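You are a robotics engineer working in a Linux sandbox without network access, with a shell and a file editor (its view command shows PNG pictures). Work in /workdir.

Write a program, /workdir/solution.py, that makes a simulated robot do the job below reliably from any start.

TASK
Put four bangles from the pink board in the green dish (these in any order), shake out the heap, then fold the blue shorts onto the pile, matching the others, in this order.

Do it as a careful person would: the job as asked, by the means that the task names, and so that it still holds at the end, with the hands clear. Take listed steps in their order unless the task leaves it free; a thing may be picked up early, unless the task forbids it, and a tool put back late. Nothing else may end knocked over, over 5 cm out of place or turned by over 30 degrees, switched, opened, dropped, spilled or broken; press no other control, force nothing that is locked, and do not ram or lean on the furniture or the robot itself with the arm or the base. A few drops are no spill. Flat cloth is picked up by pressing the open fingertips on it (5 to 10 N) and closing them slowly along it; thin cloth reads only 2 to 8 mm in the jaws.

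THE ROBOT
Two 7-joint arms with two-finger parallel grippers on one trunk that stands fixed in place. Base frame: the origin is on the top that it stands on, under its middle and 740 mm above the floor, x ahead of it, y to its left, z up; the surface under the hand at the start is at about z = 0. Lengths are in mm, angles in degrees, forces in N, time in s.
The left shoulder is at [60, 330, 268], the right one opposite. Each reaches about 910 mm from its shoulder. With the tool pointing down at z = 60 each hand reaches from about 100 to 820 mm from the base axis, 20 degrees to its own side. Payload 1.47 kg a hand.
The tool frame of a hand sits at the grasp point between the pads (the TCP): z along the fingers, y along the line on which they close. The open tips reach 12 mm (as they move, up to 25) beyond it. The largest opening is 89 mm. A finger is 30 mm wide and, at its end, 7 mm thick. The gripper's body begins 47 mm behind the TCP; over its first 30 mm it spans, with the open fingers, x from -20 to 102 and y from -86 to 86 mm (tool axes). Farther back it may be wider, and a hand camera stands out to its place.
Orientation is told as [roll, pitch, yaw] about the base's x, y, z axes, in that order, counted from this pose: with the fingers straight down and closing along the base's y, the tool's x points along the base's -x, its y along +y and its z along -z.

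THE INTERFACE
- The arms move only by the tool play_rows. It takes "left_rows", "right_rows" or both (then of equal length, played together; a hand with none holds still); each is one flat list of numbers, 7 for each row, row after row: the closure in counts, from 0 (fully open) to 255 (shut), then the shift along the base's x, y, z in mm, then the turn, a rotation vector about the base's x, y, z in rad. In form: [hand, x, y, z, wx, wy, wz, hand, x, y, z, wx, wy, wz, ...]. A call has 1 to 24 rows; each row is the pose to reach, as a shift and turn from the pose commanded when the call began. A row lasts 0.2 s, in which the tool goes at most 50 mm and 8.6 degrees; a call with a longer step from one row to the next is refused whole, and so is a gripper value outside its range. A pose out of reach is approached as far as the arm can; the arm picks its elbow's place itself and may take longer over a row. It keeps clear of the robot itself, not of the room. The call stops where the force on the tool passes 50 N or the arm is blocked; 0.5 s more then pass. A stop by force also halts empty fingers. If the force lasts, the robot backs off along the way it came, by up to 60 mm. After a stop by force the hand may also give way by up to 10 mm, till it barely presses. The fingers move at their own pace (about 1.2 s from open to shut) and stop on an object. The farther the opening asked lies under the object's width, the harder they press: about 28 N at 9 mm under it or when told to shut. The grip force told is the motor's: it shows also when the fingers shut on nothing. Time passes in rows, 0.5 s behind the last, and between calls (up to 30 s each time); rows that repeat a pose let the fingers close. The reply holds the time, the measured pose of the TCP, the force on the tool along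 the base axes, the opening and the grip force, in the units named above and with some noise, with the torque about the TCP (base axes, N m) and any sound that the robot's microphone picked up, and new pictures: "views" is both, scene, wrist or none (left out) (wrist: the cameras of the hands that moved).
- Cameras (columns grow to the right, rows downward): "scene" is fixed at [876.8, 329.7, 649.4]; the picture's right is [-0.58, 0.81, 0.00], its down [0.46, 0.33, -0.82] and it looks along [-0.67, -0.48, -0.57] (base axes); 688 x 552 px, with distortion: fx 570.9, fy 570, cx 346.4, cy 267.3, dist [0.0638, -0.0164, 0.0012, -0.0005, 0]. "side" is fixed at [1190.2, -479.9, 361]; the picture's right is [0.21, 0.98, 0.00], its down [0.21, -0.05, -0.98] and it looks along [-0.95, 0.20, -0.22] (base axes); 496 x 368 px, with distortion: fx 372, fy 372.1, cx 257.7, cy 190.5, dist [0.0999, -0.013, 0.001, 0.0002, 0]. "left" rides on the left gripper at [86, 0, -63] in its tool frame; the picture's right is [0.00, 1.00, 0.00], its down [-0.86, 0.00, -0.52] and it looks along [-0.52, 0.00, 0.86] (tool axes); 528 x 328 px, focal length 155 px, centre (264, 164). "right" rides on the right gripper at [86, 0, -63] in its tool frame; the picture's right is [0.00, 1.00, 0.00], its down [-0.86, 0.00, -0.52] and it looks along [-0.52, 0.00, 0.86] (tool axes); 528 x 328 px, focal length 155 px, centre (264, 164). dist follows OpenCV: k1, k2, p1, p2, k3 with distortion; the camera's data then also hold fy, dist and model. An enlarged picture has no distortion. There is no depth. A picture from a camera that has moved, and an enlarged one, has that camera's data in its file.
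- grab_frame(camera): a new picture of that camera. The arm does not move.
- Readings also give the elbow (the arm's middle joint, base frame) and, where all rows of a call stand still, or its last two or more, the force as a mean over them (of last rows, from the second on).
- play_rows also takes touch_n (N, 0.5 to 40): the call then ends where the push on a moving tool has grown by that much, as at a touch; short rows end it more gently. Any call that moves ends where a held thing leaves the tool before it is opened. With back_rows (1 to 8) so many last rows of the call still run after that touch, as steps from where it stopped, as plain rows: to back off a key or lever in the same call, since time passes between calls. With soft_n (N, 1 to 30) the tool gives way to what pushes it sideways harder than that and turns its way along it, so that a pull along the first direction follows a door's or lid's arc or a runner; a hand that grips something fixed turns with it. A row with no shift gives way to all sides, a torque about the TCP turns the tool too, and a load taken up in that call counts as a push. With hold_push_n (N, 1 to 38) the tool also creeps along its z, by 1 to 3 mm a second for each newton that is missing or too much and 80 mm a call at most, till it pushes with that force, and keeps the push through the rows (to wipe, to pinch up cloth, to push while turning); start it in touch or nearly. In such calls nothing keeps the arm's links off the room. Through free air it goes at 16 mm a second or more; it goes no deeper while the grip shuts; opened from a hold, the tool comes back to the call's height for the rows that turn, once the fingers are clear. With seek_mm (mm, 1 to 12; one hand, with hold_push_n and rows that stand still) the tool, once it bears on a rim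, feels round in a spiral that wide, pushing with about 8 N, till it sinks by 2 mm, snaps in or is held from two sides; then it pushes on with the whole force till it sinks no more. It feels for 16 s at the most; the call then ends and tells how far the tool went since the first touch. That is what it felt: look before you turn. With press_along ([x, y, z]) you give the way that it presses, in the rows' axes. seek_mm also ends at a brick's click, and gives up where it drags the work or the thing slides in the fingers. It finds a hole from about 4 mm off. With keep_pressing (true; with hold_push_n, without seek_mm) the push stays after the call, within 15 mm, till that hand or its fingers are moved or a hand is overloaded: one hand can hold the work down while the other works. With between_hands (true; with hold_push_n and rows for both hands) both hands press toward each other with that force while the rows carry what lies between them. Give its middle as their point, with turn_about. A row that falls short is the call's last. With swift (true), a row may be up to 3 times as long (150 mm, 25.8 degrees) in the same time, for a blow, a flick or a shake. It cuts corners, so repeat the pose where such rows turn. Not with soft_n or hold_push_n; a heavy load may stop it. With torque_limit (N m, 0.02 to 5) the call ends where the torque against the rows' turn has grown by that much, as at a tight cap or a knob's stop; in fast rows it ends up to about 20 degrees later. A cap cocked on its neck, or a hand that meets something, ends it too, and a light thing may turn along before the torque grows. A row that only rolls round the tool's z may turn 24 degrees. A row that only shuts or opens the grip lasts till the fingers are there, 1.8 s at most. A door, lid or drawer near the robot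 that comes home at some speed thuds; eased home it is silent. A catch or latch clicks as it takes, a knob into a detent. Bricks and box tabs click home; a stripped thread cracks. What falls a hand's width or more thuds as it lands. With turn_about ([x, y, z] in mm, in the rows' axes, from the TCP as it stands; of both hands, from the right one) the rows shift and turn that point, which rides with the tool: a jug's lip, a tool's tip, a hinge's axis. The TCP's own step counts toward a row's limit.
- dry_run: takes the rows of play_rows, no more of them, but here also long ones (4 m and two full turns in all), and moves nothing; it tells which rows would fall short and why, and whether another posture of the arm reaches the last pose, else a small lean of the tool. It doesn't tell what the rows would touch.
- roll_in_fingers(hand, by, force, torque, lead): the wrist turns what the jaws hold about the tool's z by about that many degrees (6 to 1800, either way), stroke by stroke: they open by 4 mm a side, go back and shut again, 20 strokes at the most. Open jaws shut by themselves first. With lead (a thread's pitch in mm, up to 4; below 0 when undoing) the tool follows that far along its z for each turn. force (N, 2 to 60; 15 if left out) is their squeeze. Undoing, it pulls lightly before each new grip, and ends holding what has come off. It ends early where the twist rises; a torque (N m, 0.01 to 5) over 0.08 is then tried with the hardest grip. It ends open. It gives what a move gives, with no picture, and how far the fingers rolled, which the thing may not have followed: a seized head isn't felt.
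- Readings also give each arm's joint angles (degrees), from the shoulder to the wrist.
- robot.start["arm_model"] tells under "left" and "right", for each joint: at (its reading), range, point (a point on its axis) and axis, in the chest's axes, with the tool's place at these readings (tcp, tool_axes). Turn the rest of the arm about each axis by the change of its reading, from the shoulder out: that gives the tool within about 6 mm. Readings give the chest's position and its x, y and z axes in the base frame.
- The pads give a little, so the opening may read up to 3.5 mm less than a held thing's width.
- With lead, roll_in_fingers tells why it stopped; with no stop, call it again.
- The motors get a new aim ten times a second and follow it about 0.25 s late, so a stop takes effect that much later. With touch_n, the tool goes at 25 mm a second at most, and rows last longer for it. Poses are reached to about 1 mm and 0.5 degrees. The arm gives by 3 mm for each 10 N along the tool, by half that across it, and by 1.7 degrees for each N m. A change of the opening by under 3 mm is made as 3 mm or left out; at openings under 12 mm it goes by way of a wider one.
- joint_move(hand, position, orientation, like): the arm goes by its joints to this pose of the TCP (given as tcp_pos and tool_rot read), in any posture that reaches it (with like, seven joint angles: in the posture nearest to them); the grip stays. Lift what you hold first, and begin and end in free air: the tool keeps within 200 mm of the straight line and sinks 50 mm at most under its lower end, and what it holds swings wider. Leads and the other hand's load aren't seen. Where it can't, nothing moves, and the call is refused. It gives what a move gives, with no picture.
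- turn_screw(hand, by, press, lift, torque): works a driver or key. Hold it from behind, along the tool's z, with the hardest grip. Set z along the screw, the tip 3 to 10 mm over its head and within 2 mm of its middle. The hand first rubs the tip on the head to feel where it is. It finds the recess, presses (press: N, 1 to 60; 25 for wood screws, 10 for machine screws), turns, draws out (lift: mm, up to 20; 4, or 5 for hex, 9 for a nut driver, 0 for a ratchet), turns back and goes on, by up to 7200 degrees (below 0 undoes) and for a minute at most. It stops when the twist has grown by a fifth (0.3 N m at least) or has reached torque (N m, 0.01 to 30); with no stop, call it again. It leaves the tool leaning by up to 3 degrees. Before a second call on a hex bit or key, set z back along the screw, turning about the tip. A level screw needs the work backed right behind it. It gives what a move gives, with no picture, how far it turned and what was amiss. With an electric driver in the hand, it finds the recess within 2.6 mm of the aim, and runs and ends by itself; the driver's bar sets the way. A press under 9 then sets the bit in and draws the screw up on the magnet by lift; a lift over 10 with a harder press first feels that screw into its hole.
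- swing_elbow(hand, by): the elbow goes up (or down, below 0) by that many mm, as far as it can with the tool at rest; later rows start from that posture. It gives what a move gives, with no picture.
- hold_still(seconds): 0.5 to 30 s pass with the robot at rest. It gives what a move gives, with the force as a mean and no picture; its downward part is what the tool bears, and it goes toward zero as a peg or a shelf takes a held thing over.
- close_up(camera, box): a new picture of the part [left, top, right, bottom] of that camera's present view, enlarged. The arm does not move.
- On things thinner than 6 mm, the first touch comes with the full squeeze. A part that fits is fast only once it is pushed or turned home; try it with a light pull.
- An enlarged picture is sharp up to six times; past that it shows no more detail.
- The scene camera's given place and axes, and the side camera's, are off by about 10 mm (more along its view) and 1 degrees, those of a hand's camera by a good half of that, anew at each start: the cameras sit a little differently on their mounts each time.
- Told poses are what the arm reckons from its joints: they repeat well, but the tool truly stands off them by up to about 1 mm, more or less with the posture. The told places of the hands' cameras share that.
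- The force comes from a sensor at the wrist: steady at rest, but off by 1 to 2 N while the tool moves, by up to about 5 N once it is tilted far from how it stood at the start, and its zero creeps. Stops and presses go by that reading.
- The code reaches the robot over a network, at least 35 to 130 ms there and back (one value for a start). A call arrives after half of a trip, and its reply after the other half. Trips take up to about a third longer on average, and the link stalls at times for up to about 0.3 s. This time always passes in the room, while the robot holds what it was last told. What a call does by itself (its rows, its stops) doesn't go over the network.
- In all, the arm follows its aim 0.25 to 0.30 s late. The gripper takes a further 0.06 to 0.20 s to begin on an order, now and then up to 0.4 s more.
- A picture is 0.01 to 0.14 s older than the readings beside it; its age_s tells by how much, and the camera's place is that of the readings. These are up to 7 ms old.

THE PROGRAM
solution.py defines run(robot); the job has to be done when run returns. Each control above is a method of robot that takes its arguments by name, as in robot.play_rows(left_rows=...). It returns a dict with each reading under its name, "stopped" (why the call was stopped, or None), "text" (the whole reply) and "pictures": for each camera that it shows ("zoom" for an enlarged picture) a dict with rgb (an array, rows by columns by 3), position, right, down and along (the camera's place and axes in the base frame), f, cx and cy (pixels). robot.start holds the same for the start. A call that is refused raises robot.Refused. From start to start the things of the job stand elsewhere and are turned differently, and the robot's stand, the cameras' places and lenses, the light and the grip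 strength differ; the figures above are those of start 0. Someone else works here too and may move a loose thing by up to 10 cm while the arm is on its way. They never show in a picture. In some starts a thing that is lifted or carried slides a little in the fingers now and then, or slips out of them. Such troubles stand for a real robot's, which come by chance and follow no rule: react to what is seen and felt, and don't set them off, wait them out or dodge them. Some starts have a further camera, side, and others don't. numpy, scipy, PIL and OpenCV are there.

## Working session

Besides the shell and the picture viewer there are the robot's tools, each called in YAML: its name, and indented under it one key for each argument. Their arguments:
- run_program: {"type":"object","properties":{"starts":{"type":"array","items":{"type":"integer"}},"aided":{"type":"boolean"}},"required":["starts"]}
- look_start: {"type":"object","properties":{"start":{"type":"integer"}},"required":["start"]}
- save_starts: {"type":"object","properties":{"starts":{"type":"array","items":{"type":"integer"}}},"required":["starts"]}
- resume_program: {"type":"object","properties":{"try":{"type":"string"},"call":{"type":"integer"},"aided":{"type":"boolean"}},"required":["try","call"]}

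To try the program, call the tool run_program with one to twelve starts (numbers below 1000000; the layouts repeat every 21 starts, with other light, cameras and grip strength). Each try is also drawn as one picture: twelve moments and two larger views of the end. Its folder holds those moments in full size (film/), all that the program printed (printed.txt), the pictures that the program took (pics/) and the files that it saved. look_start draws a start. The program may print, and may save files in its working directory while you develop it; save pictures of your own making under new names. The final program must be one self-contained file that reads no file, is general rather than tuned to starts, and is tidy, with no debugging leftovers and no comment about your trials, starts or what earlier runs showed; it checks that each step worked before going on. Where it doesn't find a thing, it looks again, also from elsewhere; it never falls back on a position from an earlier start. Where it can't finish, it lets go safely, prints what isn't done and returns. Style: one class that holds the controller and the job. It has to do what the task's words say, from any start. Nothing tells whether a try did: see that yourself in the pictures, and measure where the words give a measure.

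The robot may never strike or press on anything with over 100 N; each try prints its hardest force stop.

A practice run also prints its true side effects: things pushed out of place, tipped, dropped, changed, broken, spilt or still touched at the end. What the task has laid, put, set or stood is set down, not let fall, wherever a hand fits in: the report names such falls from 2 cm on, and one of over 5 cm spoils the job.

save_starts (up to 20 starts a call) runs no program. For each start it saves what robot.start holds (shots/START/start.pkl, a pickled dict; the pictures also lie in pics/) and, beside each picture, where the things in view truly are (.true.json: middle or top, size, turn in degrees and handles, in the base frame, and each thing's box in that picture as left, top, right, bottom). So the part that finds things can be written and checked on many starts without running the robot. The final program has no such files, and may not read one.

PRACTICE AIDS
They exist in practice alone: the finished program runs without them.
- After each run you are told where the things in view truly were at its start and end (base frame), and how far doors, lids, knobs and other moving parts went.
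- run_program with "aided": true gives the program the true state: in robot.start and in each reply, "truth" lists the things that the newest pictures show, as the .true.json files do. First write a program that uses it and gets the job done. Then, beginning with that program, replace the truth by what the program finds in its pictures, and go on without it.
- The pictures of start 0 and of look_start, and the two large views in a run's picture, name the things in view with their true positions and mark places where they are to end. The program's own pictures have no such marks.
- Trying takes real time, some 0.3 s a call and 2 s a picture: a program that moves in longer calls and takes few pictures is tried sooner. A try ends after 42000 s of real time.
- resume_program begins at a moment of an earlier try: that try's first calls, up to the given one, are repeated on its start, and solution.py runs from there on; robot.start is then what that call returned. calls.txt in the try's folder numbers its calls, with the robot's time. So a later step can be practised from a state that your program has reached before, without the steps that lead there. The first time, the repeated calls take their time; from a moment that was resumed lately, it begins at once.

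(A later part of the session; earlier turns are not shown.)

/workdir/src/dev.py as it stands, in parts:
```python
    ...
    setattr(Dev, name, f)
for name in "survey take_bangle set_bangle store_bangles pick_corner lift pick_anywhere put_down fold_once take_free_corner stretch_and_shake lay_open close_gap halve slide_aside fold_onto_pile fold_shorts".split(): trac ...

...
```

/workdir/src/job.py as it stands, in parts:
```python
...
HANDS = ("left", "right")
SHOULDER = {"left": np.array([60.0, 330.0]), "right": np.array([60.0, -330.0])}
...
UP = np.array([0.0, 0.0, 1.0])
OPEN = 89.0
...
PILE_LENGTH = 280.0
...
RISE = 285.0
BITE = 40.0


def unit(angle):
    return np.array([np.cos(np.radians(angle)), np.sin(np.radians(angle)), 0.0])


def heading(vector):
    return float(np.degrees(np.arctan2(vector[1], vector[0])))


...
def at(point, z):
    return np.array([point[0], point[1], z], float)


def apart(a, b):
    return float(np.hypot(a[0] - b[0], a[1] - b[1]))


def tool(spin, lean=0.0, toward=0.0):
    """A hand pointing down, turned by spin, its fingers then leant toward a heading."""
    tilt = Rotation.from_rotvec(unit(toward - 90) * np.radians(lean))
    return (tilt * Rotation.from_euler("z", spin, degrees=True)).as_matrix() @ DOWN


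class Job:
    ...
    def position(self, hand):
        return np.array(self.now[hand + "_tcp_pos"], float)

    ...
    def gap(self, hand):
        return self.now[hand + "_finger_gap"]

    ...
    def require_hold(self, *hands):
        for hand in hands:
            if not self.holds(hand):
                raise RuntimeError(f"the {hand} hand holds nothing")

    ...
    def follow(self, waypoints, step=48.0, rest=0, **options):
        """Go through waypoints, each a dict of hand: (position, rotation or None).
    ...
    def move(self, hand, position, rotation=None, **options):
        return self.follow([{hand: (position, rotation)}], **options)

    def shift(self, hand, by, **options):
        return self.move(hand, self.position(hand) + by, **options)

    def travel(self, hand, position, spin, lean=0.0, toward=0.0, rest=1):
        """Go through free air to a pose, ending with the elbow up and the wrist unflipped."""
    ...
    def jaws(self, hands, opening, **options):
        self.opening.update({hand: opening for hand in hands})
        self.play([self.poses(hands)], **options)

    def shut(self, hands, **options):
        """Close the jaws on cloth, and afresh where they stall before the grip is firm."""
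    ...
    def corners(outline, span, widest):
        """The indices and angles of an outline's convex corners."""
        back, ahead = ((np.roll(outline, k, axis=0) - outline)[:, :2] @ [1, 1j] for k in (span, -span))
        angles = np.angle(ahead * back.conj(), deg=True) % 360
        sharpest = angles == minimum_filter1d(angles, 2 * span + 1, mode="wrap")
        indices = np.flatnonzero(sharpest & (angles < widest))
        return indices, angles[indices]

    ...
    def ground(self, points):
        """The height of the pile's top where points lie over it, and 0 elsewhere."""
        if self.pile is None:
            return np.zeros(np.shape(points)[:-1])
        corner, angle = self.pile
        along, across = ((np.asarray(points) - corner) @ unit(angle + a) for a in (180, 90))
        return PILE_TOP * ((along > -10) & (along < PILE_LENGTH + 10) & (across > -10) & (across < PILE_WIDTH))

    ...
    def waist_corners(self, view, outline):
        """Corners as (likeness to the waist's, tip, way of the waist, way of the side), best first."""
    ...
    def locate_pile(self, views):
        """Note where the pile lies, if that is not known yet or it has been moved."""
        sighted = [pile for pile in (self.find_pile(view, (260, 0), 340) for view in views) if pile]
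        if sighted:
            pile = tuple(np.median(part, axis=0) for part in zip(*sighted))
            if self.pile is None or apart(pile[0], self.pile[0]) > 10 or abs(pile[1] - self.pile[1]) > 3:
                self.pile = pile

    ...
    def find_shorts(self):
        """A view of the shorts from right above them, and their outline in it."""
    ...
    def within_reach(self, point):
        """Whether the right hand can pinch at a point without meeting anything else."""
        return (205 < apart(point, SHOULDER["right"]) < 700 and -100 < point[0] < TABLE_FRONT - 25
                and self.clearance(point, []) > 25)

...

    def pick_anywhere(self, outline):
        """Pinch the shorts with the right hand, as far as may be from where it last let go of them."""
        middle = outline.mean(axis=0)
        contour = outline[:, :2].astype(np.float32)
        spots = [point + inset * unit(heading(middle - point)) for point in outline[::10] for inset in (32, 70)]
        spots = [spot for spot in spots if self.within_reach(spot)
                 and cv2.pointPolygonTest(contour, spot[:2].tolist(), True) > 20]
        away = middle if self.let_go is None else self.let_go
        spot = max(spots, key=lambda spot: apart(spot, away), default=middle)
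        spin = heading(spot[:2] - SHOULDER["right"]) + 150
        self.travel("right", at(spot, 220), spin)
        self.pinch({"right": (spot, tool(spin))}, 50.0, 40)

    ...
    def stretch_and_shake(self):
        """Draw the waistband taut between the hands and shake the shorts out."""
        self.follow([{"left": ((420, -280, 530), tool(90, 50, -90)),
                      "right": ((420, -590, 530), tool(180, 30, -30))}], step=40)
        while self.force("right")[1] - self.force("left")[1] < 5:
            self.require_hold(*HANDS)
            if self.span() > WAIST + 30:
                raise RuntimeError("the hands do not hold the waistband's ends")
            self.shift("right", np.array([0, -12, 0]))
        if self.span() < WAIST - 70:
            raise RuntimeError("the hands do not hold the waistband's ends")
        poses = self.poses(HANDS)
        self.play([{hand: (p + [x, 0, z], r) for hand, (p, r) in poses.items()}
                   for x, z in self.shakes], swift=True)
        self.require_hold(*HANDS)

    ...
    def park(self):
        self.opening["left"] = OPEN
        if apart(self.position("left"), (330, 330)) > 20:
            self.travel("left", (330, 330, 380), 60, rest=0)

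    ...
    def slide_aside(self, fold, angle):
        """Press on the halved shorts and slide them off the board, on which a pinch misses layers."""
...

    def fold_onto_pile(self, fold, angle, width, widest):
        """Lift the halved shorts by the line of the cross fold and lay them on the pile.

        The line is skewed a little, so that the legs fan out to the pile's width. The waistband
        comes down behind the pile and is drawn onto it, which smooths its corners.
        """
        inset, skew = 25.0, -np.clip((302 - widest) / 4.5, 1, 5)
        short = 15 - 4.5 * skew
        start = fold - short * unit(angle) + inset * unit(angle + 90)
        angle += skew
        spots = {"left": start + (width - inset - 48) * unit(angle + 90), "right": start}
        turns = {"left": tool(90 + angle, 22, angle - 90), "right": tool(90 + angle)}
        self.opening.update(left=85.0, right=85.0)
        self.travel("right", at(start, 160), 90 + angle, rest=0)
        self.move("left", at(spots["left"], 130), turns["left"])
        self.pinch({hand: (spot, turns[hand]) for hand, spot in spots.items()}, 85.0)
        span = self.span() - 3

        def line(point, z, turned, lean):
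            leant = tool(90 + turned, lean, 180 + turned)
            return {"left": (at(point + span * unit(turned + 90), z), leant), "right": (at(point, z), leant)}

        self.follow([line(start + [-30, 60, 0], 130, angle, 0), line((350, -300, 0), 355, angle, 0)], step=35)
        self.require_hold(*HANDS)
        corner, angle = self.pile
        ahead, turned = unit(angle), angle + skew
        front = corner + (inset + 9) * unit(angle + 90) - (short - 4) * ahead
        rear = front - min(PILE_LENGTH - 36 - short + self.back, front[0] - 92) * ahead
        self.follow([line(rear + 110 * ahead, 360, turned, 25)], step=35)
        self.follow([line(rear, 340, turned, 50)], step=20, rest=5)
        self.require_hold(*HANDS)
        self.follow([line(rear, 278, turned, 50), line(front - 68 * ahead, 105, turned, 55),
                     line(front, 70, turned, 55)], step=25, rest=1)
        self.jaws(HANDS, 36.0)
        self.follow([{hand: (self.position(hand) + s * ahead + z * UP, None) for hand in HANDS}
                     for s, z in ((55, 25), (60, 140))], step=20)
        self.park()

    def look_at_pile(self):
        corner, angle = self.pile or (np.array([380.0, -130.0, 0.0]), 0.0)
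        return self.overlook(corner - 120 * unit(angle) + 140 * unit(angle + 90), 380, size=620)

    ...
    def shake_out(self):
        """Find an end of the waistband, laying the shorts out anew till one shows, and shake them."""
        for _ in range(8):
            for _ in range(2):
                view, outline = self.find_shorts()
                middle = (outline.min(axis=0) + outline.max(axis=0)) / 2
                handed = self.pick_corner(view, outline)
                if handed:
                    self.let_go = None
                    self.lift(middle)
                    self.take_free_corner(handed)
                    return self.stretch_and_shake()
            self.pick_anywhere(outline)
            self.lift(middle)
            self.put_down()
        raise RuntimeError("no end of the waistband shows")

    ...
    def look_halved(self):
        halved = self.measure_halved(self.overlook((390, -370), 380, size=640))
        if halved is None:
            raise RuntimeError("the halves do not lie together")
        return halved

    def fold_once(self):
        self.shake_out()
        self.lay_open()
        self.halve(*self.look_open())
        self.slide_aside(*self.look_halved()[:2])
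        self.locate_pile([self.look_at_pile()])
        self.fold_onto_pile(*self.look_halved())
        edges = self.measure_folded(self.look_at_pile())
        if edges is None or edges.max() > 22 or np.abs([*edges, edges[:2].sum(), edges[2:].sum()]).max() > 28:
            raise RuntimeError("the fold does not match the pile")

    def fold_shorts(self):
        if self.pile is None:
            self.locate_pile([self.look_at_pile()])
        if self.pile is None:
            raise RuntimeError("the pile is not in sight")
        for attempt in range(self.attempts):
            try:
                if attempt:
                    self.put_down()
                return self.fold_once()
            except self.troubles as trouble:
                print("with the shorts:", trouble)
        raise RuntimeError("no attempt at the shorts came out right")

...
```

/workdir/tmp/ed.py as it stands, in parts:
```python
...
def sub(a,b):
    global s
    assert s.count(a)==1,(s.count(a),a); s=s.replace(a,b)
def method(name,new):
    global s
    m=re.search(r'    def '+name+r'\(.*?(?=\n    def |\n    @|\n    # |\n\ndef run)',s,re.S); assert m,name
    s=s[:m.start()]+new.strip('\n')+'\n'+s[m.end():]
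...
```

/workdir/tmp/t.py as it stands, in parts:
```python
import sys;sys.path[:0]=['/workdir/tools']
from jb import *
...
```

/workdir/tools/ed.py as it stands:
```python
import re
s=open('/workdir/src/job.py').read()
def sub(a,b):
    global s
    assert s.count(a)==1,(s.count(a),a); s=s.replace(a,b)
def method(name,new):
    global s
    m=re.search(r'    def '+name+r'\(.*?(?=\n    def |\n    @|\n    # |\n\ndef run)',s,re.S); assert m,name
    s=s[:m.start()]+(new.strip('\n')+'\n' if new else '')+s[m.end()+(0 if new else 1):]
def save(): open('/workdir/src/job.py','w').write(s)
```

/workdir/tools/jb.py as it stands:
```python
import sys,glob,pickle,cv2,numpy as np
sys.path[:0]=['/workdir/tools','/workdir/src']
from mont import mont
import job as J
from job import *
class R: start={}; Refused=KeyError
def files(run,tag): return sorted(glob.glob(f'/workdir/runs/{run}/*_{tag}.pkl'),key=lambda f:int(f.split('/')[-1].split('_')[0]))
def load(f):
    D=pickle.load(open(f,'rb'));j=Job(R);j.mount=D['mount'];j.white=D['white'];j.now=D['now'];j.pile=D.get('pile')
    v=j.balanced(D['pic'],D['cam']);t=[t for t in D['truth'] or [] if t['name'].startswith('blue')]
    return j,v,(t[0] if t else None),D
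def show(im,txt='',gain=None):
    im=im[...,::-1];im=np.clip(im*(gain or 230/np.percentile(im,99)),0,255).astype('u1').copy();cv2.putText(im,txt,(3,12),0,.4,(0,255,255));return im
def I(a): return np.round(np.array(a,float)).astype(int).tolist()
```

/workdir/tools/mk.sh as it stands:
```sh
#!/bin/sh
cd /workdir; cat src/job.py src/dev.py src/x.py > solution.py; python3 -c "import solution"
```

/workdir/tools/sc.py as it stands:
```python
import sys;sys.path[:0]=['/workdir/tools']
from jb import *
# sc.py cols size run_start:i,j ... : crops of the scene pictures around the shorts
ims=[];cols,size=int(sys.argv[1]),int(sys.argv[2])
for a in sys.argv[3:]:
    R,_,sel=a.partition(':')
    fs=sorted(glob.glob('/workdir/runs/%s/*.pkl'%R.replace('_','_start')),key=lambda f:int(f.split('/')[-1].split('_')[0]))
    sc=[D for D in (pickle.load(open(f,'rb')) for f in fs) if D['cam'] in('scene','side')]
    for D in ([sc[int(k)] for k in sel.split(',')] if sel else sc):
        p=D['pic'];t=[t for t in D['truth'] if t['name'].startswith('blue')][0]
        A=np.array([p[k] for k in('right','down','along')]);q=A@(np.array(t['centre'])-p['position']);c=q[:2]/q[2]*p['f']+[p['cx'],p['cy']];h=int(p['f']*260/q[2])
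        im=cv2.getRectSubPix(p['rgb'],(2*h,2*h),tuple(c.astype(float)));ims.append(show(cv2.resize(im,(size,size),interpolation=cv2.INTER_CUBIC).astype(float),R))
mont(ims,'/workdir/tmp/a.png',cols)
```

```bash
cd /workdir && python3 tools/sc.py 6 260 051_2:-3,-2,-1 051_19:-3,-2,-1 051_10:-3,-2,-1 051_18:-3,-2,-1
```

```text
(no output)
```

View /workdir/tmp/a.png

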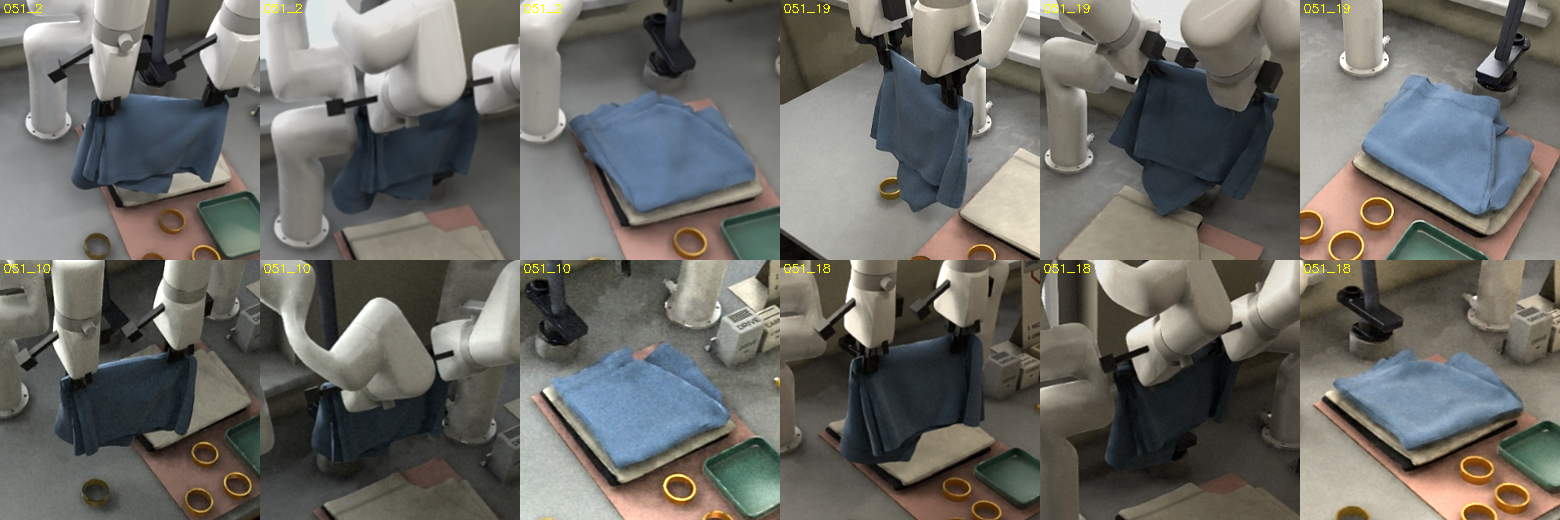

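```bash
cd /workdir && for s in 2 5 1; do echo "== $s"; grep -B4 -A1 "^slide_aside" runs/051_start$s/log.txt | sed -E 's/\| l p[^|]*//; s/, /,/g' | cut -c1-170; done; n=$(grep "^slide_aside" runs/051_start5/log.txt | sed -E 's/.*#([0-9]+).*/\1/'); grep -E "^($((n-5))|$((n-4))|$((n-3))|$((n-2))|$((n-1))|$n)[ :.]" runs/051_start5/calls.txt | cut -c1-300; for r in 050_start2 050_start18 050_start14 051_start14 051_start18 051_start8; do grep "  carry #" runs/$r/log.txt | tail -1 | sed -E 's/ q\[[^]]*\]//g; s/, /,/g'; done
```

```text
== 2
  halved ([464,-422,0],[-4,270,283])
   halved own [[609,-192,-42],[642,-165,-32],[210,-218,62],[196,-258,24]] neck [197,-387,21] open 0.45 top 68.0 box [[649,-155,-24],[210,-218,62],[187,-400,22],[625,-431,
  joint_move right [-9,-53,-1,136,2,82,-10] -> [-14,-6,5,144,1,43,84] None
  opening #110 t=219 | r p[414,-500,24] f[0,0,0] g79.6/0 q[-24,10,-2,145,1,26,63]
slide_aside #112 t=221 | r p[414,-499,124] f[0,0,0] g88.7/0 q[-23,-6,-2,142,0,44,65]
  joint_move right [21,-54,27,131,12,89,40] -> [-9,-52,-1,136,1,82,-10] None
== 5
  halved ([456,-418,0],[-4,256,270])
   halved own [[612,-223,-42],[659,-182,-32],[203,-222,40],[190,-238,11]] neck [181,-395,26] open 0.45 top 44.0 box [[667,-187,-21],[188,-230,11],[177,-398,17],[621,-433,
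  joint_move right [-9,-52,-1,136,2,82,-10] -> [-16,-8,7,145,2,43,84] None
  opening #113 t=221 | r p[414,-500,16] f[1,0,0] g80.0/0 q[-26,11,0,145,0,24,64]
slide_aside #115 t=224 | r p[414,-500,117] f[0,0,0] g88.9/0 q[-26,-5,0,142,0,42,64]
  joint_move right [13,-25,52,108,7,82,63] -> [72,-13,7,107,-12,83,80] None
== 1
  halved ([460,-429,0],[-6,273,289])
   halved own [[604,-222,-53],[659,-186,-35],[205,-217,43],[197,-237,24]] neck [193,-387,24] open 0.46 top 45.0 box [[659,-186,-35],[205,-217,43],[187,-400,17],[623,-444,
  joint_move right [-9,-52,-1,136,2,82,-10] -> [-16,-7,6,144,1,43,85] None
  opening #92 t=174 | r p[416,-499,22] f[1,2,5] g80.3/1 q[-25,10,0,145,0,24,64]
slide_aside #94 t=178 | r p[414,-500,119] f[0,0,0] g88.8/0 q[-25,-5,-1,143,0,42,64]
  joint_move right [15,-28,50,109,9,83,62] -> [81,-15,0,109,-14,84,82] None
110 216.1 s play_rows
111 217.1 s play_rows
112 219.1 s play_rows
113 221.3 s play_rows
114 222.6 s play_rows
115 223.8 s play_rows
  carry #204 t=340 | l p[149,-16,340] f[0,-1,-1] g12.1/19 | r p[146,-207,340] f[0,1,-2] g9.2/20
  carry #206 t=338 | l p[162,17,340] f[1,-2,0] g10.9/19 | r p[155,-183,340] f[0,2,-2] g9.2/24
  carry #184 t=279 | l p[137,36,340] f[1,-7,0] g8.0/27 | r p[118,-155,341] f[0,8,-2] g10.8/17
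  carry #130 t=243 | l p[112,44,340] f[1,0,-1] g9.2/27 | r p[96,-153,340] f[0,0,-2] g8.8/28
  carry #118 t=205 | l p[123,12,341] f[1,-1,0] g9.5/23 | r p[110,-182,340] f[1,1,-1] g10.5/18
  carry #132 t=262 | l p[107,32,340] f[1,-2,-1] g9.2/28 | r p[122,-161,341] f[-1,2,-2] g8.4/28
```

```bash
cd /workdir && python3 - <<'E'
import sys;sys.path[:0]=['/workdir/tools']
from ed import *
method('touch','')
method('pinch','''    def feel_down(self, hand, point, rotation=None):
        """Lower a hand until it feels the cloth; a touch right at the outset may be a jolt."""
        for _ in range(2):
            height = self.position(hand)[2]
            if not self.move(hand, at(point, 4), rotation, step=10, touch_n=4):
                raise RuntimeError(f"the {hand} hand felt no cloth")
            if self.position(hand)[2] < height - 14:
                return

    def touch(self, hand, point, rotation=None):
        self.move(hand, at(point, 58 + self.ground(point)), rotation, step=40, rest=1)
        self.feel_down(hand, point)

    def pinch(self, targets, opening, height=0.0, least=2.2, inward=0.0):
        """Press the open fingertips on cloth and gather it; targets is hand: (point, rotation).

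        A hand that catches less than least tries again, shifted by inward.
        """
        for _ in range(3):
            self.opening.update({hand: opening for hand in targets})
            self.follow([{hand: (at(p, height + self.ground(p) + z), r) for hand, (p, r) in targets.items()}
                         for z in (100, 58)], step=40, rest=1)
            for hand, (point, rotation) in targets.items():
                if apart(self.position(hand), point) > 12:
                    raise RuntimeError(f"the {hand} hand does not reach the cloth")
                self.feel_down(hand, point, rotation)
            self.shut(list(targets), hold_push_n=7, press_along=[0, 0, -1])
            targets = {hand: (p + inward, r) for hand, (p, r) in targets.items() if self.gap(hand) < least}
            if not targets:
                return
            self.jaws(list(targets), 20.0)
        raise RuntimeError("the fingers catch too little cloth")

    def slide(self, point, spin, goal, turned=0.0):
        """Press the right hand's open fingers on the shorts and slide them over the table."""
        self.opening["right"] = 80.0
        self.travel("right", at(point, 120), spin, rest=0)
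        self.touch("right", point)
        self.move("right", at(goal, self.position("right")[2]), tool(spin + turned), step=15,
                  hold_push_n=6, press_along=[0, 0, -1])
        self.jaws(["right"], OPEN)
        self.shift("right", 100 * UP)
''')
method('slide_aside','''    def slide_aside(self):
        """Slide the halved shorts off the board, on which a pinch misses layers; measure them there."""
        goal = np.array([440.0, -528.0, 0.0])
        for _ in range(3):
            fold, angle, *widths = self.look_halved()
            if apart(fold, goal) < 35:
                return fold, angle, *widths
            self.slide(fold - 25 * unit(angle) + 28 * unit(angle + 90), 90 + angle, goal + [-25, 28, 0], -angle)
        raise RuntimeError("the halved shorts do not slide")
''')
sub('''        self.slide_aside(*self.look_halved()[:2])
        self.locate_pile([self.look_at_pile()])
        self.fold_onto_pile(*self.look_halved())''','''        halved = self.slide_aside()
        self.locate_pile([self.look_at_pile()])
        self.fold_onto_pile(*halved)''')
method('fold_onto_pile','''    def fold_onto_pile(self, fold, angle, width, widest):
        """Lift the halved shorts by the line of the cross fold and lay them on the pile.

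        The line is skewed a little, so that the legs fan out to the pile's width. The waistband
        comes down behind the pile and is drawn onto it, which smooths its corners.
        """
        inset, skew = 25.0, -np.clip((309 - widest) / 6.5, 1.5, 5)
        short = 17 - 4.5 * skew
        start = fold - short * unit(angle) + inset * unit(angle + 90)
        angle += skew
        spots = {"left": start + (width - inset - 48) * unit(angle + 90), "right": start}
        turns = {"left": tool(90 + angle, 22, angle - 90), "right": tool(90 + angle)}
        self.opening.update(left=85.0, right=85.0)
        self.travel("right", at(start, 160), 90 + angle, rest=0)
        self.move("left", at(spots["left"], 130), turns["left"])
        self.pinch({hand: (spot, turns[hand]) for hand, spot in spots.items()}, 85.0,
                   least=7.0, inward=9 * unit(angle - 90))
        span = self.span() - 3

        def line(point, z, turned, lean):
            leant = tool(90 + turned, lean, 180 + turned)
            return {"left": (at(point + span * unit(turned + 90), z), leant), "right": (at(point, z), leant)}

        self.follow([line(start + [-30, 60, 0], 130, angle, 0), line((350, -300, 0), 355, angle, 0)], step=35)
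        self.require_hold(*HANDS)
        corner, angle = self.pile
        ahead, turned = unit(angle), angle + skew
        front = corner + (inset + 12) * unit(angle + 90) - (short - 7) * ahead
        rear = front - min(PILE_LENGTH - 10 - short, front[0] - 100) * ahead
        room = next(s for s in range(0, 200, 5) if apart(rear + s * ahead, SHOULDER["right"]) > 152)
        rear, askew = rear + room * ahead, turned + np.degrees(room / span)
        self.follow([line(rear + 110 * ahead, 360, turned, 25)], step=35)
        self.follow([line(rear, 340, askew, 50)], step=20, rest=5)
        self.require_hold(*HANDS)
        self.follow([line(rear, 278, askew, 50), line(front - 68 * ahead, 105, turned, 55),
                     line(front, 70, turned, 55)], step=25, rest=1)
        self.jaws(HANDS, 36.0)
        self.follow([{hand: (self.position(hand) + s * ahead + z * UP, None) for hand in HANDS}
                     for s, z in ((55, 25), (60, 140))], step=20)
        self.park()
''')
sub('''for x, z in self.shakes], swift=True)''','''for x, z in ((35, 0), (-35, -35)) * 3 + ((0, 0), (0, 0))], swift=True)''')
sub('''    def pick_anywhere(self, outline):''','''    def draw_out(self, view, outline):
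        """Slide the shorts outward if an end of the waistband lies too near the right arm's foot."""
        foot = at(SHOULDER["right"], 0)
        for likeness, tip, _, _ in self.waist_corners(view, outline):
            spots = self.inner_spots(outline)
            if likeness > 0.8 and apart(tip, foot) < 225 and tip[1] < foot[1] - 80 and spots:
                spot = min(spots, key=lambda spot: apart(spot, tip))
                return self.slide(spot, heading(spot - foot) + 150, spot + (0, -90, 0))

    def inner_spots(self, outline):
        """Places a little inside the outline of the shorts which the right hand can reach."""
        middle = outline.mean(axis=0)
        contour = outline[:, :2].astype(np.float32)
        spots = [point + inset * unit(heading(middle - point)) for point in outline[::10] for inset in (32, 70)]
        return [spot for spot in spots if self.within_reach(spot)
                and cv2.pointPolygonTest(contour, spot[:2].tolist(), True) > 20]

    def pick_anywhere(self, outline):''')
sub('''        middle = outline.mean(axis=0)
        contour = outline[:, :2].astype(np.float32)
        spots = [point + inset * unit(heading(middle - point)) for point in outline[::10] for inset in (32, 70)]
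        spots = [spot for spot in spots if self.within_reach(spot)
                 and cv2.pointPolygonTest(contour, spot[:2].tolist(), True) > 20]
        away = middle if self.let_go is None else self.let_go
        spot = max(spots, key=''','''        middle = outline.mean(axis=0)
        away = middle if self.let_go is None else self.let_go
        spot = max(self.inner_spots(outline), key=''')
sub('''            for _ in range(2):
                view, outline = self.find_shorts()''','''            for look in range(2):
                view, outline = self.find_shorts()''')
sub('''                    return self.stretch_and_shake()
''','''                    return self.stretch_and_shake()
                if look == 0:
                    self.draw_out(view, outline)
''')
sub('range(self.attempts)','range(ATTEMPTS)')
sub('''BITE = 40.0
''','''BITE = 40.0
ATTEMPTS = 4
''')
save()
E
sed -i 's/attempts = 1; back = 35; shakes = .*/pass/' src/x0.py; cp src/x0.py src/x.py; echo "        super().run()" >> src/x.py; sed -i 's/close_gap halve slide_aside/close_gap halve slide slide_aside/' src/dev.py; sh tools/mk.sh; python3 -m pyflakes src/job.py 2>&1 | head; grep -n "pinch(" src/job.py; grep -n "s.T(" src/dev.py | cut -c1-150 | head -12
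```

```text
python3.13: No module named pyflakes
225:    def pinch(self, targets, opening, height=0.0, least=2.2, inward=0.0):
799:                    self.pinch({"right": (spot, tool(spin))}, BITE, 20, inward=6 * handed * unit(spin - 90))
827:        self.pinch({"right": (spot, tool(spin))}, 50.0, 40)
950:        self.pinch({"left": (band, rotation)}, 70.0)
953:        self.pinch({"right": (legs, rotation)}, 88.0)
1005:        self.pinch({hand: (spot, turns[hand]) for hand, spot in spots.items()}, 85.0,
42:        t = s.T("blue")
53:        if s.T("bangle"):
55:            P = s.T("folded cream")[0]; pc = np.array(P["centre"]) + 140 * unit(P["yaw"] - 90) - 159.5 * unit(P["yaw"])
61:        print("  dish", I(s.dish[0][:2] - (s.T("green")[0]["centre"][:2] if s.T("green") else 0)), "stored", [I(r[:2]) for r in s.stored])
63:        r = super().waist_corners(view, outline); W = np.array(s.T("blue")[0]["own_corners"][3]) if s.T("blue") else 0
67:        print("  W2", r is not None and I(r), "true", s.T("blue") and s.T("blue")[0]["own_corners"][2]); return r
```

```bash
cd /workdir && cp src/job.py src/job_052.py
```

```text
(no output)
```

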